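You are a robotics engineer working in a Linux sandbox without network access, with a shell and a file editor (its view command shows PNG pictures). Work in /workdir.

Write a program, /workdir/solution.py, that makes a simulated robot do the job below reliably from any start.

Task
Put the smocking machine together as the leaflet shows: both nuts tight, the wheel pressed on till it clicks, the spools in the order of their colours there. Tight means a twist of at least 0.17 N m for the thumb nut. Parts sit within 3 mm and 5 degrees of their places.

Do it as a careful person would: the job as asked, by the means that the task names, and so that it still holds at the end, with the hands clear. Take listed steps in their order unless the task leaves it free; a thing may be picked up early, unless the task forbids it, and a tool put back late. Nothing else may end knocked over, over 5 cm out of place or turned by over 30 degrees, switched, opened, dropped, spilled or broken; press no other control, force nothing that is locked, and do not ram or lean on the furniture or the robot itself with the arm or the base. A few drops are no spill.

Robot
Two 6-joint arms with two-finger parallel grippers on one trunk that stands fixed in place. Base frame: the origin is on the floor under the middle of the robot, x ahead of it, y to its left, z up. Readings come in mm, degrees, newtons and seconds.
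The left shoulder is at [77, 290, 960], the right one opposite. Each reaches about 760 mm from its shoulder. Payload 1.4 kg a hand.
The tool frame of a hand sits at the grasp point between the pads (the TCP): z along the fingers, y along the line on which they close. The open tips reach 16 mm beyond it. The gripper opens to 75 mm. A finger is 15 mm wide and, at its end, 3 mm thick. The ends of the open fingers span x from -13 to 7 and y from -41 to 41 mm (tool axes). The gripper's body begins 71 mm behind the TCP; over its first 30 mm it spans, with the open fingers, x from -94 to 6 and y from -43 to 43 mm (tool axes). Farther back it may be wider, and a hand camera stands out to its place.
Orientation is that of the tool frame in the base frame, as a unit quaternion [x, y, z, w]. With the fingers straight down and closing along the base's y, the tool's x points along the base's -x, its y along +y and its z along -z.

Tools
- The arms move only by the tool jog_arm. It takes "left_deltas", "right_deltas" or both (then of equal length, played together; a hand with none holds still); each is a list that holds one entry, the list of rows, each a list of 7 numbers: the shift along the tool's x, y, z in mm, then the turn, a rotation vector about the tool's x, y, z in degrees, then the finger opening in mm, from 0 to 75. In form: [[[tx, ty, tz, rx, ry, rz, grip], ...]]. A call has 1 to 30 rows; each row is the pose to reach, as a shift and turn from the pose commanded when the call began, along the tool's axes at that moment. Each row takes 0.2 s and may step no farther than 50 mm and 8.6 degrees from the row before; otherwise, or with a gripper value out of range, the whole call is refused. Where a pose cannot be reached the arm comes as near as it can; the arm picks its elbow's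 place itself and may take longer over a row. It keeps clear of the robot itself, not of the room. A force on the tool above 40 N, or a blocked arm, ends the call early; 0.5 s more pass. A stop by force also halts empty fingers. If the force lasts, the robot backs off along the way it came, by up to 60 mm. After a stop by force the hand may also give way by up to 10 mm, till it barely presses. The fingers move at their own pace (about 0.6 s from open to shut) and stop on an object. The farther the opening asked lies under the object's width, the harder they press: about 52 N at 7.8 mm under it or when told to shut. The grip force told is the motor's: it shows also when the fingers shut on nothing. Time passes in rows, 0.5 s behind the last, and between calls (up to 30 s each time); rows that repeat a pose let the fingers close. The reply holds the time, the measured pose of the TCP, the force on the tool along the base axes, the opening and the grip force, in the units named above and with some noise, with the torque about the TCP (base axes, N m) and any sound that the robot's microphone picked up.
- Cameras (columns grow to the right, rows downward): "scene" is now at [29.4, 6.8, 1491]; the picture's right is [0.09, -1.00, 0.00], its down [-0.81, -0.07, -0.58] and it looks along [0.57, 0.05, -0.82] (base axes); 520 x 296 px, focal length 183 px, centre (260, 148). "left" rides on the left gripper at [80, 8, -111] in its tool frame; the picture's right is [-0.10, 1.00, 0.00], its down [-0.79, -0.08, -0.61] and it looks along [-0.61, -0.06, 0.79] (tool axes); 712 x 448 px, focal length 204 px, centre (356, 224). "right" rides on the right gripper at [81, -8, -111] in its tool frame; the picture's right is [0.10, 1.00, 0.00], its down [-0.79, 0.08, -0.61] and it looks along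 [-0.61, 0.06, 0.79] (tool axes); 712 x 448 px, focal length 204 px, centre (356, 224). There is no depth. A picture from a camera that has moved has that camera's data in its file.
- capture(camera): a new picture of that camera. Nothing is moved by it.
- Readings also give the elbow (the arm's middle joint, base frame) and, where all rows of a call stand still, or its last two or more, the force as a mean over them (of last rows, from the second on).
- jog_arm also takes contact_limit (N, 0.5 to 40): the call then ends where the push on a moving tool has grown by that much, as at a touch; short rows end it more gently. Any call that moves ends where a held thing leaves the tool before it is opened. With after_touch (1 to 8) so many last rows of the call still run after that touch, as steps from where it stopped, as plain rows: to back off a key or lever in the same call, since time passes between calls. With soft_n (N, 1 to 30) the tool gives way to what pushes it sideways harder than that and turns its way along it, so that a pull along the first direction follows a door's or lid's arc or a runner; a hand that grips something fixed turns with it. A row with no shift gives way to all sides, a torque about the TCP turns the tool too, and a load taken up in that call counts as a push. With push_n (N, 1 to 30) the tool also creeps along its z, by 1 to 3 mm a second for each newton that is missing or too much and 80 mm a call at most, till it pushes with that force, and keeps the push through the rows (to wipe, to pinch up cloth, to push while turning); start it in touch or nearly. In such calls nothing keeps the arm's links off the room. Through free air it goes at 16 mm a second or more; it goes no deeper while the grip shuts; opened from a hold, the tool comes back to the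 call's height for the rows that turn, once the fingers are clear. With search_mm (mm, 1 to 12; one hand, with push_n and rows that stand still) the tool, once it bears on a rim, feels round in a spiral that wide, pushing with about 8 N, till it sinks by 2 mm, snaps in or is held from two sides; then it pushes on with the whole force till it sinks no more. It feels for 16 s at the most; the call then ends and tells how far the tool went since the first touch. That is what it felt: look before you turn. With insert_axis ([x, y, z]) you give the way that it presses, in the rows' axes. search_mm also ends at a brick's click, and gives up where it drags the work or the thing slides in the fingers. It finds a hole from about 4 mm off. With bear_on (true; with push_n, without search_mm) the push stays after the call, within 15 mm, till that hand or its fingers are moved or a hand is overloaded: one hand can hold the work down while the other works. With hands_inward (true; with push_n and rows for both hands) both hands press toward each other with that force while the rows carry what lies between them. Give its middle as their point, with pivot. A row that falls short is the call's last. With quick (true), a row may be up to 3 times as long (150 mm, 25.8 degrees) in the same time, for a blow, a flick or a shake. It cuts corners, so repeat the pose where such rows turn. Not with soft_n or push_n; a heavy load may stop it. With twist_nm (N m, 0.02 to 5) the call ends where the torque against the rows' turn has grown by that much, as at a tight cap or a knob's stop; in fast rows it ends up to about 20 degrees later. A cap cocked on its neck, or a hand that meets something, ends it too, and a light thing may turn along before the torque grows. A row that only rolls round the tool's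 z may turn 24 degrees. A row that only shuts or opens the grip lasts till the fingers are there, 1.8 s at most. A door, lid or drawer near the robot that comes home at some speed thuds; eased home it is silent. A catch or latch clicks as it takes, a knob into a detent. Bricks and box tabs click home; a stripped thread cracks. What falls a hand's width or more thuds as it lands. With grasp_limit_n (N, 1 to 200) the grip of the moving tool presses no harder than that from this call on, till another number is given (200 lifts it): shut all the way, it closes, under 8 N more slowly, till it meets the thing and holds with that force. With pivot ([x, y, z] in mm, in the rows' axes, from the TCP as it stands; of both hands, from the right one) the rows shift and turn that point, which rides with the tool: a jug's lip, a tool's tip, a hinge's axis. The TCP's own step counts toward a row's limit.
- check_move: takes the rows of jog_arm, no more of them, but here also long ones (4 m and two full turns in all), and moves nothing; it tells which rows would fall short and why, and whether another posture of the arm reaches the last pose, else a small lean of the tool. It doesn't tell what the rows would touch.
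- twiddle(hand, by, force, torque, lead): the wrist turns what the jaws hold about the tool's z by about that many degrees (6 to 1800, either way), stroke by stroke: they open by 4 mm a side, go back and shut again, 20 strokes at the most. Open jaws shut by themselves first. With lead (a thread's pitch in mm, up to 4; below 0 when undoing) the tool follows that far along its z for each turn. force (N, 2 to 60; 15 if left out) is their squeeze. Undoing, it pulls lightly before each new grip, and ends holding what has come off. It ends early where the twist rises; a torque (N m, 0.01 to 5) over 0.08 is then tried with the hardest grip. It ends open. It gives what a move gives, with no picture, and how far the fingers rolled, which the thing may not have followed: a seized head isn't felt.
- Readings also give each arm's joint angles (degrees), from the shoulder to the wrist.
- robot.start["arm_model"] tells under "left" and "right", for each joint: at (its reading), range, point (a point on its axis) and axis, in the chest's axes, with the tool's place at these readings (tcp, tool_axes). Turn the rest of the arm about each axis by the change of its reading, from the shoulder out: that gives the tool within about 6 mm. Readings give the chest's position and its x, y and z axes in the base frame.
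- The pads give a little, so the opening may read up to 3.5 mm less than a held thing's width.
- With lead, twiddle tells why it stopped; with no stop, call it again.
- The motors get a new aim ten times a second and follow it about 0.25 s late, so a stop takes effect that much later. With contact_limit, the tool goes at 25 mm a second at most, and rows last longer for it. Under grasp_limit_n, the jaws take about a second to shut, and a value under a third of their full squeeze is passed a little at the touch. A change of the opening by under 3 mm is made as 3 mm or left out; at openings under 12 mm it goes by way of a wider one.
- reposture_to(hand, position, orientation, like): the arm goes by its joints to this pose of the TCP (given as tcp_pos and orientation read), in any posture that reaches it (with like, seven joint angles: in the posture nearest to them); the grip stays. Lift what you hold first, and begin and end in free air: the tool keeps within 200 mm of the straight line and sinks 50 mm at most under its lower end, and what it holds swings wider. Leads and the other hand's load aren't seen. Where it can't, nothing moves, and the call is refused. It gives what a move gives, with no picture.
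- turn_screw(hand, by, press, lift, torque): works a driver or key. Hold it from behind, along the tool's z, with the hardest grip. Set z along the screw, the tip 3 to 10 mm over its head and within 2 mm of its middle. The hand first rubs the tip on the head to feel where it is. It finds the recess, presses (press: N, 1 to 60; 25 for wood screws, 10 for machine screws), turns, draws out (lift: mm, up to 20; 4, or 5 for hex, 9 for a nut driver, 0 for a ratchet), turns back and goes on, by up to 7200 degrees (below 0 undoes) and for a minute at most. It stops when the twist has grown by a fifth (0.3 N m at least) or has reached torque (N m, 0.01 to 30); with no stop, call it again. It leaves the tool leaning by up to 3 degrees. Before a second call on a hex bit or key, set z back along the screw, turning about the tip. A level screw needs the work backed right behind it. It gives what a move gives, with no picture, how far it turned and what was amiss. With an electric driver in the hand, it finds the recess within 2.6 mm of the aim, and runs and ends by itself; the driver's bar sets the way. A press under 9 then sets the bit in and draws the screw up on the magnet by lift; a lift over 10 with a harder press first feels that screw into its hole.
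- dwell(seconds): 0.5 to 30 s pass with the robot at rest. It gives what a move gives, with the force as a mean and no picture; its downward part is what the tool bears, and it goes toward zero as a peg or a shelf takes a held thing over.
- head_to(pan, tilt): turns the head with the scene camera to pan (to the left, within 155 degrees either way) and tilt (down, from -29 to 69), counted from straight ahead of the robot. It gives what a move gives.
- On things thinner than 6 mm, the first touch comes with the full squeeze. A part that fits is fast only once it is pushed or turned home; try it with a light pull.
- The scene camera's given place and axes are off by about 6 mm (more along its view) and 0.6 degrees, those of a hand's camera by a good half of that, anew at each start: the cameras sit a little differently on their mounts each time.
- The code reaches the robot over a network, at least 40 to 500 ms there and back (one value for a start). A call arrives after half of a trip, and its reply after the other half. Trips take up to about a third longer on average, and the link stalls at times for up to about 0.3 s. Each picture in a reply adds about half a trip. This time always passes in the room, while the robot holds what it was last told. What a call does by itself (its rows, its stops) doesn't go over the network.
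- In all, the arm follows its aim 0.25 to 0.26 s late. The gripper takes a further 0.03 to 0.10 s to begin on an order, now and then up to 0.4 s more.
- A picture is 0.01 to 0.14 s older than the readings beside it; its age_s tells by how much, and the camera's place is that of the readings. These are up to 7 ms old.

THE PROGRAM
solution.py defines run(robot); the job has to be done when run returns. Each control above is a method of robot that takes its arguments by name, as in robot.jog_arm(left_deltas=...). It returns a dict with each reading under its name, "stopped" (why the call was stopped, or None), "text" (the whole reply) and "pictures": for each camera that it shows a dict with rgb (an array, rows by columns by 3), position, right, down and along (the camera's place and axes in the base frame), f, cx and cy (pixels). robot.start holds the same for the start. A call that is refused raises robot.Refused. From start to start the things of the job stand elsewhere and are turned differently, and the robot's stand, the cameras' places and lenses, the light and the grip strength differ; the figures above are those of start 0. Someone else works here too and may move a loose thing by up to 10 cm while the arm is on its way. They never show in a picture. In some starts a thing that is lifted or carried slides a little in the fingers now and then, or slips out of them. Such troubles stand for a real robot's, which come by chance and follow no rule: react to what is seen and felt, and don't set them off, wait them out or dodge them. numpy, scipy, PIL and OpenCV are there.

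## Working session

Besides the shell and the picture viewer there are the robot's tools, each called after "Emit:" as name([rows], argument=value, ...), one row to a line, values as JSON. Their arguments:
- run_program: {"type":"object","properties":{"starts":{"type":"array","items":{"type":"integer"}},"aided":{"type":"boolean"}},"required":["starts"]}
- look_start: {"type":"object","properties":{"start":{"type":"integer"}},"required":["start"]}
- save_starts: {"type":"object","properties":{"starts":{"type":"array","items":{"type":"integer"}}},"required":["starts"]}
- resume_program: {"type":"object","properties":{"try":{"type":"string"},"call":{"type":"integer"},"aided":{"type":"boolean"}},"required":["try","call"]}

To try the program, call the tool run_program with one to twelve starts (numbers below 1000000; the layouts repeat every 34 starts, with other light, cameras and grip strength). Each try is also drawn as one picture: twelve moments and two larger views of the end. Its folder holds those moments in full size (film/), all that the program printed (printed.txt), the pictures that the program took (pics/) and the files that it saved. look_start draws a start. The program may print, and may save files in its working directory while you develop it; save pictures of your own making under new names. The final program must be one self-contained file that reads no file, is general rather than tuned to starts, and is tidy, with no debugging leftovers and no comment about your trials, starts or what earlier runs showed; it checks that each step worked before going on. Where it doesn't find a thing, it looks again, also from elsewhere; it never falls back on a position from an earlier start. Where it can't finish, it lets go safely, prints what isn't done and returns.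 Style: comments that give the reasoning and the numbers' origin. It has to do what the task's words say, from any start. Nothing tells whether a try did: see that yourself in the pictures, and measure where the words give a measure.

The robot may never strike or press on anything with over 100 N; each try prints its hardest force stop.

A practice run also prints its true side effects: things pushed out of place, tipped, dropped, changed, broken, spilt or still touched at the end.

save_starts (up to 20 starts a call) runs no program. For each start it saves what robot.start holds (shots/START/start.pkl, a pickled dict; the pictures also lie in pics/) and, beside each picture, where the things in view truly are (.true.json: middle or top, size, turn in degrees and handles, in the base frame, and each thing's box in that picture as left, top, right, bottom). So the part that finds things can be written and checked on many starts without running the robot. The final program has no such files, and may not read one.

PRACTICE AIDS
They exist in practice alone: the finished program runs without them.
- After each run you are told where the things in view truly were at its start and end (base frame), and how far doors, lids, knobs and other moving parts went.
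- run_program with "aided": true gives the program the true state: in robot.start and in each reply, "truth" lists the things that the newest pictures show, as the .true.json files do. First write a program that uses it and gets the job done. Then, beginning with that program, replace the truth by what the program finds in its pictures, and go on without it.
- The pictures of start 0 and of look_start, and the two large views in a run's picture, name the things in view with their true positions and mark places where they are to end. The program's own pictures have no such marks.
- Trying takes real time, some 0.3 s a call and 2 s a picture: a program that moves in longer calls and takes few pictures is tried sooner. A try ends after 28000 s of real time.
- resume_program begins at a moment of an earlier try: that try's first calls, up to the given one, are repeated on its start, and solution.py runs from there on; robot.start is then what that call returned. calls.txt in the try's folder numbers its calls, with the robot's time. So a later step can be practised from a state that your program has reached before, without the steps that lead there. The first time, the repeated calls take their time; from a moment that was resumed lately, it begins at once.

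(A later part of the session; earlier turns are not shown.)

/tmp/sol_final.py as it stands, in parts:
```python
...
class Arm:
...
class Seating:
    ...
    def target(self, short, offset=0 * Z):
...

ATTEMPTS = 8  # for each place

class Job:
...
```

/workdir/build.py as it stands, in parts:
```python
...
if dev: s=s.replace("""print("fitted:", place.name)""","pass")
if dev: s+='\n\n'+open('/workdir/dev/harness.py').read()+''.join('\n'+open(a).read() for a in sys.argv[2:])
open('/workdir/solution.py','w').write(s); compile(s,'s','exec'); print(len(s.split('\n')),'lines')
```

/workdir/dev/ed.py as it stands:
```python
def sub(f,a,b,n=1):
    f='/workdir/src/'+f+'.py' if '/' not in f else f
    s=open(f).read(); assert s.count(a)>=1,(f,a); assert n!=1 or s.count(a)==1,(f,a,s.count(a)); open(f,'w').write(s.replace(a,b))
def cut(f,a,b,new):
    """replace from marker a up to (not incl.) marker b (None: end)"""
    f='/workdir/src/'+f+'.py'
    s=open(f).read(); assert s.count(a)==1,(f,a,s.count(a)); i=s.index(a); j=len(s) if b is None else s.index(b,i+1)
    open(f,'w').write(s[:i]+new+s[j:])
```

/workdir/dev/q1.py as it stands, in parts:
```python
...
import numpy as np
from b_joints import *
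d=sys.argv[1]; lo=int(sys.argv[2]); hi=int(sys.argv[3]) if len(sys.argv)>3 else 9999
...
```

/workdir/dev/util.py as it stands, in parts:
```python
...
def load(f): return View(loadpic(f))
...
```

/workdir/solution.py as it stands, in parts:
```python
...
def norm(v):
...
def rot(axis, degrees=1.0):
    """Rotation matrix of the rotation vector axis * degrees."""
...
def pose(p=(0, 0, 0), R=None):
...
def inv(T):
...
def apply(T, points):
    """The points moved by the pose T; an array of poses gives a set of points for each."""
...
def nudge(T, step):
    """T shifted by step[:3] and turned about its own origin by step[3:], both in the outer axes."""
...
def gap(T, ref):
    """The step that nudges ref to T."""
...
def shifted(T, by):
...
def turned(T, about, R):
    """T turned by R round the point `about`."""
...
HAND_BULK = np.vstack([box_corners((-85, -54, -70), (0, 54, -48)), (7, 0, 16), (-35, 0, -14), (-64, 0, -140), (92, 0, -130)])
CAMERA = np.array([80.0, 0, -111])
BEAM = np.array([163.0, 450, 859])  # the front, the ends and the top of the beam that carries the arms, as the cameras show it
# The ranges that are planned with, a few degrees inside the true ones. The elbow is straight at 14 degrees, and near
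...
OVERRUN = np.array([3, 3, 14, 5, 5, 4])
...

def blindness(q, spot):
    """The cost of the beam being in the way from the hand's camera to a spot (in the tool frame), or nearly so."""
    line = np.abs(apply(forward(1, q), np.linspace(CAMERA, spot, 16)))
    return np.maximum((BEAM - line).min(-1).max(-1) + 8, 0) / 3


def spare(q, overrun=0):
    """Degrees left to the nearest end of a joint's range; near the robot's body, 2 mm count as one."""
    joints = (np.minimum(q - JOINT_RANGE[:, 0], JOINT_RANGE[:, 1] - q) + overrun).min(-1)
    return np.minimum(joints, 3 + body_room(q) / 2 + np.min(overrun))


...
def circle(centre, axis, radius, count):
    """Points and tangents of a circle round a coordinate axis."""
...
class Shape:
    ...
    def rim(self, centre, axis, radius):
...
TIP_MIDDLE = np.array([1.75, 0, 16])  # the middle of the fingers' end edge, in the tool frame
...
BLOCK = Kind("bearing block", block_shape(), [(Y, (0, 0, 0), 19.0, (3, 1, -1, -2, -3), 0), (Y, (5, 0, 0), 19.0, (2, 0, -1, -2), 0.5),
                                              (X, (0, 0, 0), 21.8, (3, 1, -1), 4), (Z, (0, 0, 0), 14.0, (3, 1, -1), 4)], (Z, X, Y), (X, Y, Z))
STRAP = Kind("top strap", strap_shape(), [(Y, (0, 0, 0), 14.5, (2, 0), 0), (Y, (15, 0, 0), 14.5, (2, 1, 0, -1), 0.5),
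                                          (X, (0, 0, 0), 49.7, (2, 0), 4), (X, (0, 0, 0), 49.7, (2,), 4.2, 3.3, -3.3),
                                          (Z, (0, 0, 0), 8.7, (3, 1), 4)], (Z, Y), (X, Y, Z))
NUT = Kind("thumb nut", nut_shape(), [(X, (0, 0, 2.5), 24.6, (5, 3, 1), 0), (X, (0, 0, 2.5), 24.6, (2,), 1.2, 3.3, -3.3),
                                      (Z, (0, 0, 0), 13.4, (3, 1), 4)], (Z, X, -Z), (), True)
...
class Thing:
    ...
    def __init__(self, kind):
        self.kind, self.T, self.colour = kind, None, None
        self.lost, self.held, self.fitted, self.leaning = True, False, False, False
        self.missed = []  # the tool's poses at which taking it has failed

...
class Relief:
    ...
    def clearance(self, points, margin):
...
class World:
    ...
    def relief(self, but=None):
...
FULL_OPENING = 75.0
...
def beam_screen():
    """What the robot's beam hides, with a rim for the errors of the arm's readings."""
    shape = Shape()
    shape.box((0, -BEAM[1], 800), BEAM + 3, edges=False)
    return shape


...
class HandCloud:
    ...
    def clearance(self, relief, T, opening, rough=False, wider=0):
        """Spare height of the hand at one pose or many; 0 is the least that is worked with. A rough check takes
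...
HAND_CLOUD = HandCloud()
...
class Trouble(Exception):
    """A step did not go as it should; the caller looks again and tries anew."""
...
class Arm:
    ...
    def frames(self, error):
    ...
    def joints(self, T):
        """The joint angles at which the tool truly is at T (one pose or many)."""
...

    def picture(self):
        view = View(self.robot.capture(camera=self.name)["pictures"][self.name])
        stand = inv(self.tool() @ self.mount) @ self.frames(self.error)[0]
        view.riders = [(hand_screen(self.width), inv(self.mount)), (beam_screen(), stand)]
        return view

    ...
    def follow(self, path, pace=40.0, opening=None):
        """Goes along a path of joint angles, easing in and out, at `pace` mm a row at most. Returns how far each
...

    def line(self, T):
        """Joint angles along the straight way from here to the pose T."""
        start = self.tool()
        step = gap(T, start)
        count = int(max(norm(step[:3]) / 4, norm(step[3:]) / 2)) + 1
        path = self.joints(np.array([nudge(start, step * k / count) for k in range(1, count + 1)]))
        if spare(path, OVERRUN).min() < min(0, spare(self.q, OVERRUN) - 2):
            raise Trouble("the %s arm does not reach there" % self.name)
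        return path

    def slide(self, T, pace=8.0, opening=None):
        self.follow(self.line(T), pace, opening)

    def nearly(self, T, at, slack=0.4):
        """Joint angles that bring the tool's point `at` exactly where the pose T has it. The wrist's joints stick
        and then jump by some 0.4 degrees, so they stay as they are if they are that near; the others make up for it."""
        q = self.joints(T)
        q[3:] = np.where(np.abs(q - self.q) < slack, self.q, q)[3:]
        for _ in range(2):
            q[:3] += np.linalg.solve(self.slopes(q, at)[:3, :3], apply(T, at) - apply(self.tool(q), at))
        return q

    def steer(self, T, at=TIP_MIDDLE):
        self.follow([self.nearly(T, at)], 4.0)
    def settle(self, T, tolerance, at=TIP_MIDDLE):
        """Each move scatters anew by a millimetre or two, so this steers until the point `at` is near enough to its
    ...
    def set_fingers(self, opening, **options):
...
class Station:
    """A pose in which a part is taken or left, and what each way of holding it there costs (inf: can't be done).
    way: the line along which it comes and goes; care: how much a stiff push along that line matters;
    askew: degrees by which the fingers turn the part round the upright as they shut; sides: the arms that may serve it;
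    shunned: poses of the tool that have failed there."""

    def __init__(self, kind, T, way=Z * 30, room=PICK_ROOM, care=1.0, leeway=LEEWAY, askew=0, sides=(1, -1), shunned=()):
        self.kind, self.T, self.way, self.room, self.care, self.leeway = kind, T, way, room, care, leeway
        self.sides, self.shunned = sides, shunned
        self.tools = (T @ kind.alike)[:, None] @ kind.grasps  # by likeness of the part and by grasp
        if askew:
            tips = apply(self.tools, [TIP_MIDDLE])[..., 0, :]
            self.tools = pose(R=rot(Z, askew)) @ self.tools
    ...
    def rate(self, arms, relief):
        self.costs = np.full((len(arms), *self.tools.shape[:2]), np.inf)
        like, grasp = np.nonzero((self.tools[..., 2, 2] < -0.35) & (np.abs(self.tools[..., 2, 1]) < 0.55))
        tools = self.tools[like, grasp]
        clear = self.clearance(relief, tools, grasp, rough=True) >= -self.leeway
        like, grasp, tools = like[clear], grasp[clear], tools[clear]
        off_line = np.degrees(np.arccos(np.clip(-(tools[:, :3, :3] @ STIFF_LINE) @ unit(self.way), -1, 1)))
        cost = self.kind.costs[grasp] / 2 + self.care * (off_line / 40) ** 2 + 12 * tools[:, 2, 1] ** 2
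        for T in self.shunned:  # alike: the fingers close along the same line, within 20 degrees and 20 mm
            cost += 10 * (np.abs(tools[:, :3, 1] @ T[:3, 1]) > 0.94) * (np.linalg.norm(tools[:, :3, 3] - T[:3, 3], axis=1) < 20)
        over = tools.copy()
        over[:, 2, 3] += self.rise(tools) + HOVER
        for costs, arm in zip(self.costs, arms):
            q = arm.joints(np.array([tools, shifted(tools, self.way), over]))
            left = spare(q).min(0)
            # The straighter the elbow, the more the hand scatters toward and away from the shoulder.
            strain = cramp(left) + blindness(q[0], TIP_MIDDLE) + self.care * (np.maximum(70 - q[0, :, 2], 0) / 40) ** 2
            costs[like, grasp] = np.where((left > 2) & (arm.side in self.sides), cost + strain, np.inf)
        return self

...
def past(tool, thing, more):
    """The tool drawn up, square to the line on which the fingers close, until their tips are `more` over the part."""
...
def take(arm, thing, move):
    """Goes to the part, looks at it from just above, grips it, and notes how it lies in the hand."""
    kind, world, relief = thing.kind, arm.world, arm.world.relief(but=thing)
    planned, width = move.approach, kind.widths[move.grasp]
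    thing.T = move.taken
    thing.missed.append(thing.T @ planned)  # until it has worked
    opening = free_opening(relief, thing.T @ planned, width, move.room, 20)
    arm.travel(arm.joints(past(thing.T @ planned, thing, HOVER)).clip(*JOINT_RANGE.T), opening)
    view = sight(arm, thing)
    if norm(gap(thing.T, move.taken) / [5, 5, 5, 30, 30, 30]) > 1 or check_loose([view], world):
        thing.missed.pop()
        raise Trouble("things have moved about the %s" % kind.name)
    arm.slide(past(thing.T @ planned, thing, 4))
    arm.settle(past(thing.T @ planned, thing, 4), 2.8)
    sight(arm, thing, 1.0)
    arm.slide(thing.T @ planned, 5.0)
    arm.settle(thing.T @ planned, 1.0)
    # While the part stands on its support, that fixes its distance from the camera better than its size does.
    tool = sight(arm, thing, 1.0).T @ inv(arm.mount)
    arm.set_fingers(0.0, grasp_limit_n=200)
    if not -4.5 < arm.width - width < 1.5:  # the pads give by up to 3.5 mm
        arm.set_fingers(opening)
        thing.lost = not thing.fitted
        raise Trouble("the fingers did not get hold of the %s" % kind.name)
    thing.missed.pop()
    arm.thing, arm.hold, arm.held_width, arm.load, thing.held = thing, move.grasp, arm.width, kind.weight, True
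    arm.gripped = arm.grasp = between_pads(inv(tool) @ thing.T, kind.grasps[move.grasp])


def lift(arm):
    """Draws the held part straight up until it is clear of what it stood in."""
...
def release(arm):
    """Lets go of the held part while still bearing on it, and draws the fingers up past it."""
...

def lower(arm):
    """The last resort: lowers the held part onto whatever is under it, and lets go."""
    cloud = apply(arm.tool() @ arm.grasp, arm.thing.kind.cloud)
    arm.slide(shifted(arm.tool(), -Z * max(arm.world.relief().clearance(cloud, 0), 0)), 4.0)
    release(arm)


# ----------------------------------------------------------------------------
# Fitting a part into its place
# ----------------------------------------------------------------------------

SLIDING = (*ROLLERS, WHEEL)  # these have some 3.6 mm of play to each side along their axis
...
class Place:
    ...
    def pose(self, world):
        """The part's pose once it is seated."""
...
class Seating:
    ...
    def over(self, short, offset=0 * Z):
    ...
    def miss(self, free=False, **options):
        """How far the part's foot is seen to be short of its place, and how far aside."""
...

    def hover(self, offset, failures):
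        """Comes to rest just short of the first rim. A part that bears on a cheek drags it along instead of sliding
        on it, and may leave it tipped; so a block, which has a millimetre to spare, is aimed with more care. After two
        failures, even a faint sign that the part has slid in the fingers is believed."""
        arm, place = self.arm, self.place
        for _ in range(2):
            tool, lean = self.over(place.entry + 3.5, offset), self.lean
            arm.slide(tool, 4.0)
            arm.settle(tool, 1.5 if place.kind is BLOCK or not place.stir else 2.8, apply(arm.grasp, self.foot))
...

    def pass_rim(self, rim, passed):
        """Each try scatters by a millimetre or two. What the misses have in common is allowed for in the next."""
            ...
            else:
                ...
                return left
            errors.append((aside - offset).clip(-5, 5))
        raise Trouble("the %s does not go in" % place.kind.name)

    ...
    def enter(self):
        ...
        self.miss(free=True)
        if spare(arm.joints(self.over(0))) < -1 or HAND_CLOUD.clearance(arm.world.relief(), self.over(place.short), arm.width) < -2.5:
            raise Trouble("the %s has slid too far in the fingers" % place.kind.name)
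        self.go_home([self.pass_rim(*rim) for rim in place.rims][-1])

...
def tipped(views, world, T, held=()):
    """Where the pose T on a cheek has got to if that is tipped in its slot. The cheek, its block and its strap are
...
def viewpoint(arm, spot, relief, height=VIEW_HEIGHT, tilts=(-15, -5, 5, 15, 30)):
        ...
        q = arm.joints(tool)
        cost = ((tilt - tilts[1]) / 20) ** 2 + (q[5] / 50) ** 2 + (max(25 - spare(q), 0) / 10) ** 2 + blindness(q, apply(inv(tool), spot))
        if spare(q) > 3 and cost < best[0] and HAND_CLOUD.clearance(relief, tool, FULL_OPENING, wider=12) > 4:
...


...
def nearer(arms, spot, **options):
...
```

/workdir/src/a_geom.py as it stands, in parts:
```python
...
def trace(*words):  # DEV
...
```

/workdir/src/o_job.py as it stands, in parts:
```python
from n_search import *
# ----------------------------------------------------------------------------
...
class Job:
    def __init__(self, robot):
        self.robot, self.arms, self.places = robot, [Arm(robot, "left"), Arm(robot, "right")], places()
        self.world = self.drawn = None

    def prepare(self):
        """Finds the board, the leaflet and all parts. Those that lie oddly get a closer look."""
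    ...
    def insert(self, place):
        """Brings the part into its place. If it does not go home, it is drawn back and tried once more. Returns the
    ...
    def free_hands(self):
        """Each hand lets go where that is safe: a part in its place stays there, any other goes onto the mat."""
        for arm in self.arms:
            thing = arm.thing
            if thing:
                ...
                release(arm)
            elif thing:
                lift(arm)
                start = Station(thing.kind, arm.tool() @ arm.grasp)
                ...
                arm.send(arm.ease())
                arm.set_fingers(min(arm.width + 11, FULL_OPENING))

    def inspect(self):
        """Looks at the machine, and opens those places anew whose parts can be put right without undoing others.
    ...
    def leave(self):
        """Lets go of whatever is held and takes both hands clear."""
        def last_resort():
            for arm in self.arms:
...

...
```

View /tmp/a.png

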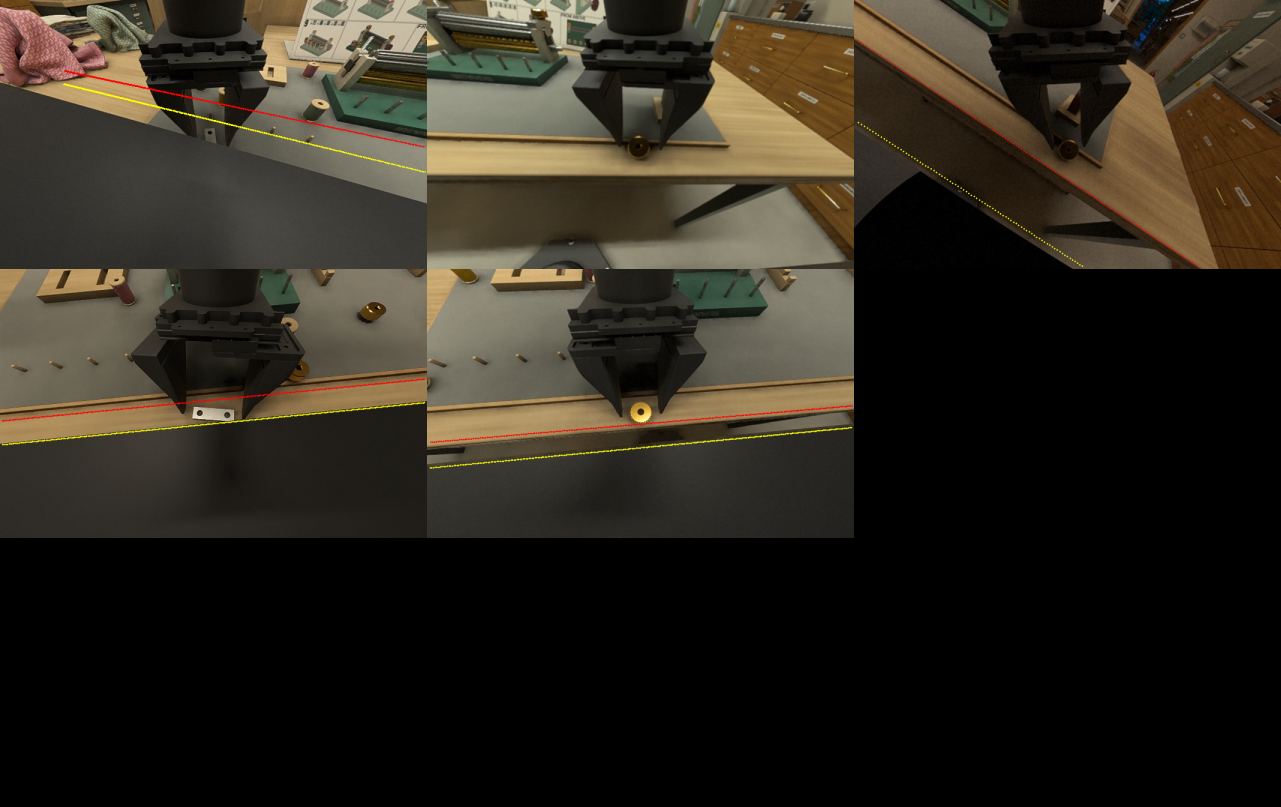

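```bash
cd /workdir; export OMP_NUM_THREADS=1; python dev/q1.py runs/037_start341 484 533 | cut -c1-110; python dev/q1.py runs/037_start346 800 900 | cut -c1-110 | awk '$NF<12 || $(NF-1)<9'; grep -n "out of reach" -r runs/03[3456]_start*/trace.txt | head -3;  grep -hn "can't take\|does not reach" -r runs/03[3456]_start*/trace.txt | cut -c1-200 | head
```

```text
488 left [436.7  74.8 868.8] [31.8 37.4 79.5 49.7 93.5  3.8] spare 35.3 40.3
490 left [388.2  38.7 869.2] [39.3 33.  86.5 47.1 91.2 -3.3] spare 37.9 42.9
493 right [399.3 -11.1 874.7] [40.6 46.4 62.7 64.5 89.3 -5. ] spare 20.5 25.5
495 right [450.  -74.5 874.2] [ 31.1  48.1  59.9  66.1  89.2 -14.5] spare 18.9 23.9
499 left [ 263.1 -251.7  778.9] [64.1 59.7 68.4 25.7 84.8 95. ] spare 15.0 18.0
503 left [ 259.4 -256.3  775.9] [67.  60.1 66.7 27.9 93.3 97.8] spare 5.8 8.8
507 left [434.6  71.8 871.6] [32.1 36.9 79.6 49.9 93.   3.7] spare 35.1 40.1
509 left [385.9  37.6 871.2] [39.7 32.7 86.5 47.5 91.4 -3.1] spare 37.5 42.5
512 right [399.2 -10.6 875.1] [40.7 46.6 62.4 64.7 89.4 -4.6] spare 20.3 25.3
514 right [449.7 -74.7 874. ] [ 31.2  48.1  59.9  66.2  89.3 -14.4] spare 18.8 23.8
516 right [ 267.3 -268.7  792. ] [  8.   23.6 126.5  41.1  91.    6.7] spare 37.5 40.5
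519 right [ 268.4 -268.6  782.8] [  7.8  27.7 124.2  41.9  90.9   6.8] spare 37.6 40.6
533 left [435.1  73.3 870.7] [32.  37.1 79.5 50.  93.4  3.7] spare 35.0 40.0
676:TROUBLE left thumb nut row 1 (row 1: the arm can't take that pose from this posture; short by 0.0 mm and 3.0 degrees) 476 1199.6
610:TROUBLE left thumb nut the left arm does not reach there 416 1034.0
```

```bash
cd /workdir/runs/037_start351/pics; F=""; for n in 521 523 526 528 530 532 534 536 538 541 543 545; do F="$F ${n}_right.png:270,170,440,300"; done; python /workdir/v.py /tmp/a.png 2.2 c=4 $F; cd /workdir; grep -n "slide(" src/*.py | cut -c1-170; sed -n 1,105p src/a_geom.py | grep -A4 "^def turned\|^def shifted"
```

```text
src/g_arm.py:222:    def slide(self, T, pace=8.0, opening=None):
src/j_carry.py:75:    arm.slide(past(thing.T @ planned, thing, 4))
src/j_carry.py:78:    arm.slide(thing.T @ planned, 5.0)
src/j_carry.py:96:    arm.slide(shifted(arm.tool(), Z * (6 - min(arm.world.relief().clearance(cloud, 3), 0))), 4.0)
src/j_carry.py:164:    arm.slide(past(tool, thing, 10), 5.0)
src/j_carry.py:189:    arm.slide(shifted(arm.tool(), -Z * max(arm.world.relief().clearance(cloud, 0), 0)), 4.0)
src/k_seat.py:98:            arm.slide(tool, 4.0)
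src/k_seat.py:118:                arm.slide(self.over(rim + 3.5, offset), 4.0)
src/k_seat.py:134:                self.arm.slide(self.over(left + 3), 4.0)
src/k_seat.py:155:            self.arm.slide(self.over(self.place.entry + 8), 4.0)
src/l_nut.py:100:    arm.slide(start(nut.T[:3, 3]))
src/l_nut.py:115:    arm.slide(shifted(arm.tool(), Z * 20))
src/m_wheel.py:41:    other.slide(shifted(backing, 10 * Y))
src/m_wheel.py:60:        other.slide(shifted(other.tool(), 20 * Y))
def shifted(T, by):
    return pose(by) @ T


def turned(T, about, R):
    """T turned by R round the point `about`."""
    return pose(about + R @ (T[:3, 3] - about), R @ T[:3, :3])
```

View /tmp/a.png

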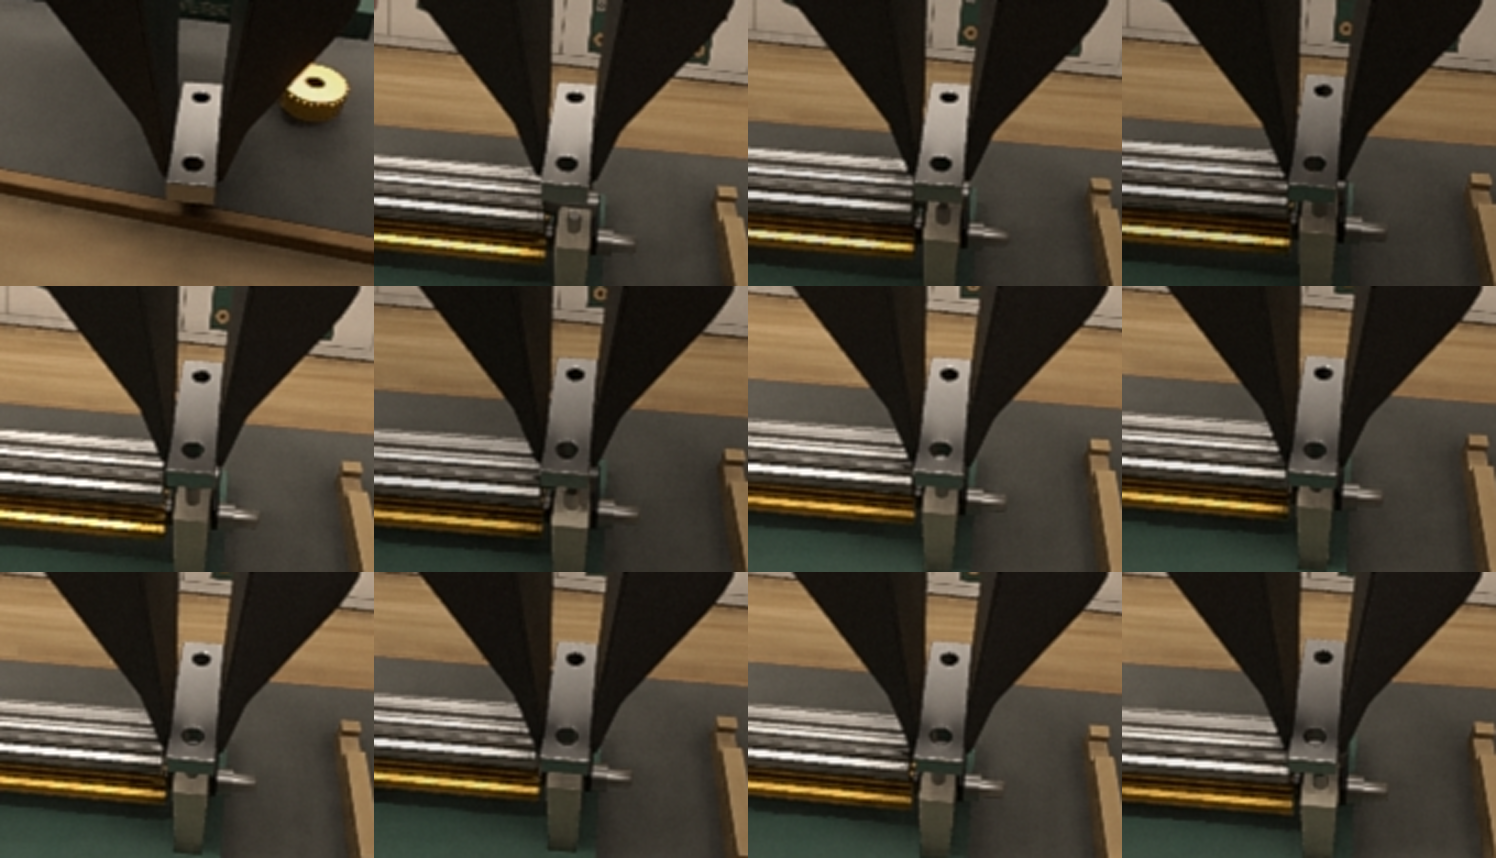

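```bash
cd /workdir; cp -r src old/src11; cp solution.py old/solution_037.py; cat > /tmp/e2.py <<'EOF'
import sys; sys.path.insert(0,'/workdir/dev')
from ed import *
# escapes
cut('g_arm', "    def line(self, T):", "    def nearly(", '''    def line(self, T):
        """Joint angles along the straight way from here to the pose T."""
        start = self.tool()
        step = gap(T, start)
        count = int(max(norm(step[:3]) / 4, norm(step[3:]) / 2)) + 1
        return self.joints(np.array([nudge(start, step * k / count) for k in range(1, count + 1)]))

    def slide(self, T, pace=8.0, leans=(0,)):
        """Goes straight to the pose T, with the hand leaning about its fingertips by the first of these angles at
        which the arm reaches all the way."""
        for lean in leans:
            axes = circle(0 * Z, Z, 1.0, 8 if lean else 1)[0]
            paths = [self.line(turned(T, apply(T, TIP_MIDDLE), rot(axis, lean))) for axis in axes]
            paths = [path for path in paths if spare(path, OVERRUN).min() >= min(0, spare(self.q, OVERRUN) - 2)]
            if paths:
                return self.follow(max(paths, key=lambda path: spare(path[-1])), pace)
        raise Trouble("the %s arm does not reach there" % self.name)

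    def escape(self, T, pace=4.0):
        """A move out of a tight spot, which has to work. Each degree of lean brings the wrist 4 mm nearer."""
        self.slide(T, pace, (0, 2, 4, 8, 15))

''')
sub('j_carry', "    arm.slide(shifted(arm.tool(), Z * (6 - min(arm.world.relief().clearance(cloud, 3), 0))), 4.0)", "    arm.escape(shifted(arm.tool(), Z * (6 - min(arm.world.relief().clearance(cloud, 3), 0))))")
sub('j_carry', "    arm.slide(past(tool, thing, 10), 5.0)", "    arm.escape(past(tool, thing, 10), 5.0)")
cut('j_carry', "def lower(arm):", None, '''def lower(arm):
    """The last resort: lowers the held part onto whatever is under it, and lets go. It may not stay there."""
    thing = arm.thing
    cloud = apply(arm.tool() @ arm.grasp, thing.kind.cloud)
    try:
        arm.escape(shifted(arm.tool(), -Z * max(arm.world.relief().clearance(cloud, 0), 0)))
    except Trouble as trouble:
        print("the %s gets no lower: %s" % (thing.kind.name, trouble))
    thing.lost = True
    release(arm)
''')
sub('k_seat', "            self.arm.slide(self.over(self.place.entry + 8), 4.0)", "            self.arm.escape(self.over(self.place.entry + 8))")
sub('l_nut', "    arm.slide(shifted(arm.tool(), Z * 20))", "    arm.escape(shifted(arm.tool(), Z * 20), 8.0)")
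sub('m_wheel', "        other.slide(shifted(other.tool(), 20 * Y))", "        other.escape(shifted(other.tool(), 20 * Y), 8.0)")
sub('o_job', """        self.world = self.drawn = None
""", """        self.world = self.drawn = None
        self.stuck = 0  # how many times running the hands could not be freed
""")
sub('o_job', """any other goes onto the mat.\"\"\"
        for arm in self.arms:""", """any other goes onto the mat.\"\"\"
        self.stuck += 1
        for arm in self.arms:""")
sub('o_job', """            elif thing:
                lift(arm)""", """            elif thing and self.stuck > 2:
                lower(arm)
            elif thing:
                lift(arm)""")
sub('o_job', """                arm.set_fingers(min(arm.width + 11, FULL_OPENING))
""", """                arm.set_fingers(min(arm.width + 11, FULL_OPENING))
        self.stuck = 0
""")
cut('o_job', "        def last_resort():", "            try:\n                step()", """        for step in [self.free_hands] * 4 + [arm.park for arm in self.arms] * 2:
""")
# seating
cut('k_seat', "    def hover(self, offset, failures):", "    def pass_rim(", '''    def seen_lean(self):
        """How far the last view shows the top of the cheek under the part to be off to the left."""
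        arm, place = self.arm, self.place
        if place.kind not in (BLOCK, STRAP, NUT):
            return 0.0
        held = [(place.kind.shape, arm.tool() @ arm.grasp)]
        top = tipped([self.view], arm.world, pose(apply(arm.world.base[1], place.foot) + Z * place.entry), held)
        return apply(inv(arm.world.base[1]), top[:3, 3])[1] - place.foot[1]

    def check_room(self, short):
        """If the part has slid or turned in the fingers, the hand has to make up for that, and may not be able to."""
        arm, place = self.arm, self.place
        if spare(arm.joints(self.over(short))) < -1 or HAND_CLOUD.clearance(arm.world.relief(), self.over(place.short), arm.width) < -2.5:
            raise Trouble("the %s has slid too far in the fingers" % place.kind.name)

    def hover(self, offset, failures):
        """Comes to rest just short of the first rim. A part that bears on a cheek drags it along instead of sliding
        on it, and may leave it tipped; so a block, which has a millimetre to spare, is aimed with more care. After two
        failures, even a faint sign that the part has slid in the fingers is believed."""
        arm, place = self.arm, self.place
        for _ in range(2):
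            tool = self.over(place.entry + 3.5, offset)
            arm.slide(tool, 4.0)
            arm.settle(tool, 1.5 if place.kind is BLOCK or not place.stir else 2.8, apply(arm.grasp, self.foot))
            self.miss(free=True, margin=0.12 if failures < 2 else 0.04)
            if failures:
                self.check_room(place.entry)
            lean = self.seen_lean()
            if abs(lean - self.lean) < 1.2:
                break
            self.lean = lean

''')
sub('k_seat', """            errors.append((aside - offset).clip(-5, 5))
""", """            dragged = Y * (self.seen_lean() - self.lean)  # the miss counts from where the cheek has got to under the push
            trace("  dragged", dragged)  # DEV
            errors.append((aside - dragged - offset).clip(-5, 5))
""")
sub('k_seat', """        if spare(arm.joints(self.over(0))) < -1 or HAND_CLOUD.clearance(arm.world.relief(), self.over(place.short), arm.width) < -2.5:
            raise Trouble("the %s has slid too far in the fingers" % place.kind.name)
        self.go_home""", """        self.check_room(0)
        self.go_home""")
# blindness
cut('b_joints', "def blindness(q, spot):", "def spare(", "")
sub('b_joints', "CAMERA = np.array([80.0, 0, -111])\n", "")
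sub('g_arm', "    def picture(self):", '''    def blindness(self, tools, spot):
        """The cost of the robot's beam being in the way, or nearly so, from the camera to a spot in the tool frame."""
        line = np.abs(apply(inv(self.frames(self.error)[0]) @ tools, np.linspace(self.mount[:3, 3], spot, 16)))
        return np.maximum((BEAM - line).min(-1).max(-1) + 14, 0) / 3

    def picture(self):''')
sub('i_plan', "blindness(q[0], TIP_MIDDLE)", "arm.blindness(tools, TIP_MIDDLE)")
sub('n_search', "+ blindness(q, apply(inv(tool), spot))", "+ arm.blindness(tool, apply(inv(tool), spot))")
sub('f_hand', "BEAM + 3, edges", "BEAM + 5, edges")
# shunning
sub('d_parts', "self.missed = []  # the tool's poses at which taking it has failed", "self.missed = []  # the tool's poses at which taking it has failed, each with what it is to cost from then on")
sub('i_plan', "    shunned: poses of the tool that have failed there.", "    shunned: poses of the tool that have failed there, and their costs.")
sub('i_plan', "        for T in self.shunned:", "        for T, more in self.shunned:")
sub('i_plan', "            cost += 10 * (np.abs(", "            cost += more * (np.abs(")
sub('j_carry', "    thing.missed.append(thing.T @ planned)  # until it has worked", "    thing.missed.append((thing.T @ planned, 10.0))  # until it has worked")
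sub('j_carry', """        thing.missed.pop()
        raise Trouble("things""", """        thing.missed[-1] = move.taken @ planned, 2.0  # seldom the grasp's fault, unless it happens again and again
        raise Trouble("things""")
EOF
python /tmp/e2.py && grep -n "missed" src/*.py | cut -c1-160; sed -n '/    def leave/,/^def run/p' src/o_job.py; cat build.py
```

```text
src/d_parts.py:193:        self.missed = []  # the tool's poses at which taking it has failed, each with what it is to cost from then on
src/i_plan.py:93:        return Station(thing.kind, thing.T, shunned=thing.missed, **options).rate(arms, relief).check(relief)
src/j_carry.py:68:    thing.missed.append((thing.T @ planned, 10.0))  # until it has worked
src/j_carry.py:73:        thing.missed[-1] = move.taken @ planned, 2.0  # seldom the grasp's fault, unless it happens again and again
src/j_carry.py:88:    thing.missed.pop()
src/o_job.py:132:        station = Station(thing.kind, thing.T, Z * 10, shunned=thing.missed).rate(arms, relief).check(relief)
    def leave(self):
        """Lets go of whatever is held and takes both hands clear."""
        for step in [self.free_hands] * 4 + [arm.park for arm in self.arms] * 2:
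            try:
                step()
            except Trouble as trouble:
                print("while leaving:", trouble)


def run(robot):
import sys,re,glob
dev='dev' in sys.argv[1:]
parts=[]
for f in sorted(glob.glob('/workdir/src/[a-z]_*.py'),key=lambda f:f.replace('e_view','e_a')):
    lines=[l for l in open(f).read().split('\n') if not re.match(r'from [a-z]_\w+ import \*',l) and (dev or not l.endswith('# DEV'))]
    parts.append('\n'.join(lines).strip('\n'))
s=re.sub(r'\n{4,}','\n\n\n','\n\n\n'.join(parts))+'\n'
if dev: s=s.replace("""print("fitted:", place.name)""","pass")
if dev: s+='\n\n'+open('/workdir/dev/harness.py').read()+''.join('\n'+open(a).read() for a in sys.argv[2:])
open('/workdir/solution.py','w').write(s); compile(s,'s','exec'); print(len(s.split('\n')),'lines')
```

```bash
cd /workdir; export OMP_NUM_THREADS=1; cat > /tmp/e3.py <<'EOF'
import sys; sys.path.insert(0,'/workdir/dev')
from ed import *
sub('k_seat', """        if spare(arm.joints(self.over(short))) < -1 or HAND_CLOUD.clearance(arm.world.relief(), self.over(place.short), arm.width) < -2.5:
""", """        planned, left = spare(arm.joints(np.array([self.target(short) @ place.kind.grasps[arm.hold], self.over(short)])))
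        room = HAND_CLOUD.clearance(arm.world.relief(), self.over(place.short), arm.width)
        trace("  room %.1f %.1f %.1f" % (planned, left, room))  # DEV
        if left < np.clip(planned - 8, -1, 5) or room < -2.5:
""")
sub('o_job', "ATTEMPTS = 8", "ATTEMPTS = 12")
EOF
python /tmp/e3.py; cat > /tmp/u1.py <<'EOF'
import sys,pickle; sys.path.insert(0,'/workdir/src')
from o_job import *
np.set_printoptions(precision=1,suppress=True,linewidth=200)
class R: start=pickle.load(open('/workdir/shots/0/start.pkl','rb'))
a=Arm(R(),'right'); a.follow=lambda p,pace:print(len(p),p[-1],spare(p[-1]),gap(a.tool(p[-1]),a.tool()))
for q in([25.6,67.9,26.6,85.9,92.3,24.8],[26.1,59.7,42.7,77.4,93.5,25.3],[0.3,10.7,149,19.2,93,31.5]):
    a.q=np.array(q)
    for h in(10,25,50):
        try: a.escape(shifted(a.tool(),Z*h))
        except Trouble as t: print(t)
print(a.blindness(a.tool(),TIP_MIDDLE),a.blindness(np.array([a.tool()]*3),TIP_MIDDLE))
EOF
python /tmp/u1.py; python build.py && cp solution.py /tmp/sol_final.py; cat > dev/x_short.py <<'EOF'
_places=places
places=lambda:_places()[:8]
Job.check=lambda s:[]
EOF
python build.py dev dev/x_short.py; cd /tmp; (timeout 560 python -u /workdir/dev/mock.py 11 5 0.03 > /tmp/m1.txt 2>&1 &) ; timeout 560 python -u /workdir/dev/mock.py 5 7 0.02 2>&1 | tail -12; tail -12 /tmp/m1.txt
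```

```text
3 [25.6 62.4 34.7 81.3 92.4 24.8] -3.30802768385319 [-0.5 -0.2 10.   0.8 -1.8  0. ]
7 [25.6 64.2 27.9 86.4 92.4 24.8] -10.117287577317143 [-0.5 -0.2 25.   0.8 -1.8  0. ]
13 [25.7 61.7 26.6 88.1 92.5 24.9] -11.402143895420178 [-1.  -0.4 50.1  1.5 -3.7 -0. ]
3 [26.1 59.9 40.  79.9 93.5 25.3] 2.022041454702439 [ 0.  0. 10.  0. -0.  0.]
7 [26.1 60.7 35.  84.1 93.5 25.3] -3.000610561154467 [ 0.  0. 25.  0. -0. -0.]
13 [26.1 58.1 34.1 85.7 93.6 25.3] -3.937345360955156 [-0.5 -0.2 50.   0.8 -1.8  0. ]
3 [  0.3   8.2 148.3  22.4  93.   31.5] 11.38923030823511 [-0.  0. 10.  0. -0. -0.]
7 [  0.3   4.7 147.1  27.1  93.   31.5] 18.41488728449884 [-0.  0. 25.  0.  0. -0.]
13 [  0.3  -0.4 144.6  34.7  93.   31.5] 21.073825771201335 [-0.  0. 50.  0.  0. -0.]
1.8251866155281202 [1.8 1.8 1.8]
2799 lines
2930 lines
fitted: right thumb nut
left thumb nut: force
fitted: left thumb nut
hand wheel: left the tool
fitted: hand wheel
fitted: spool 1 from the left
fitted: spool 2 from the left
fitted: spool 3 from the left
fitted: spool 4 from the left
fitted: spool 5 from the left
the machine is put together
calls 1055 95s
fitted: right top strap
left top strap: things have moved about the top strap
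fitted: left top strap
right thumb nut: the fingers did not get hold of the nut on its stud
right thumb nut: force
fitted: right thumb nut
left thumb nut: the left thumb nut is not seen on its stud
left thumb nut: the fingers did not get hold of the nut on its stud
left thumb nut: the left thumb nut is not seen on its stud
left thumb nut: the left hand does not get to its place
fitted: left thumb nut
fitted: hand wheel
```

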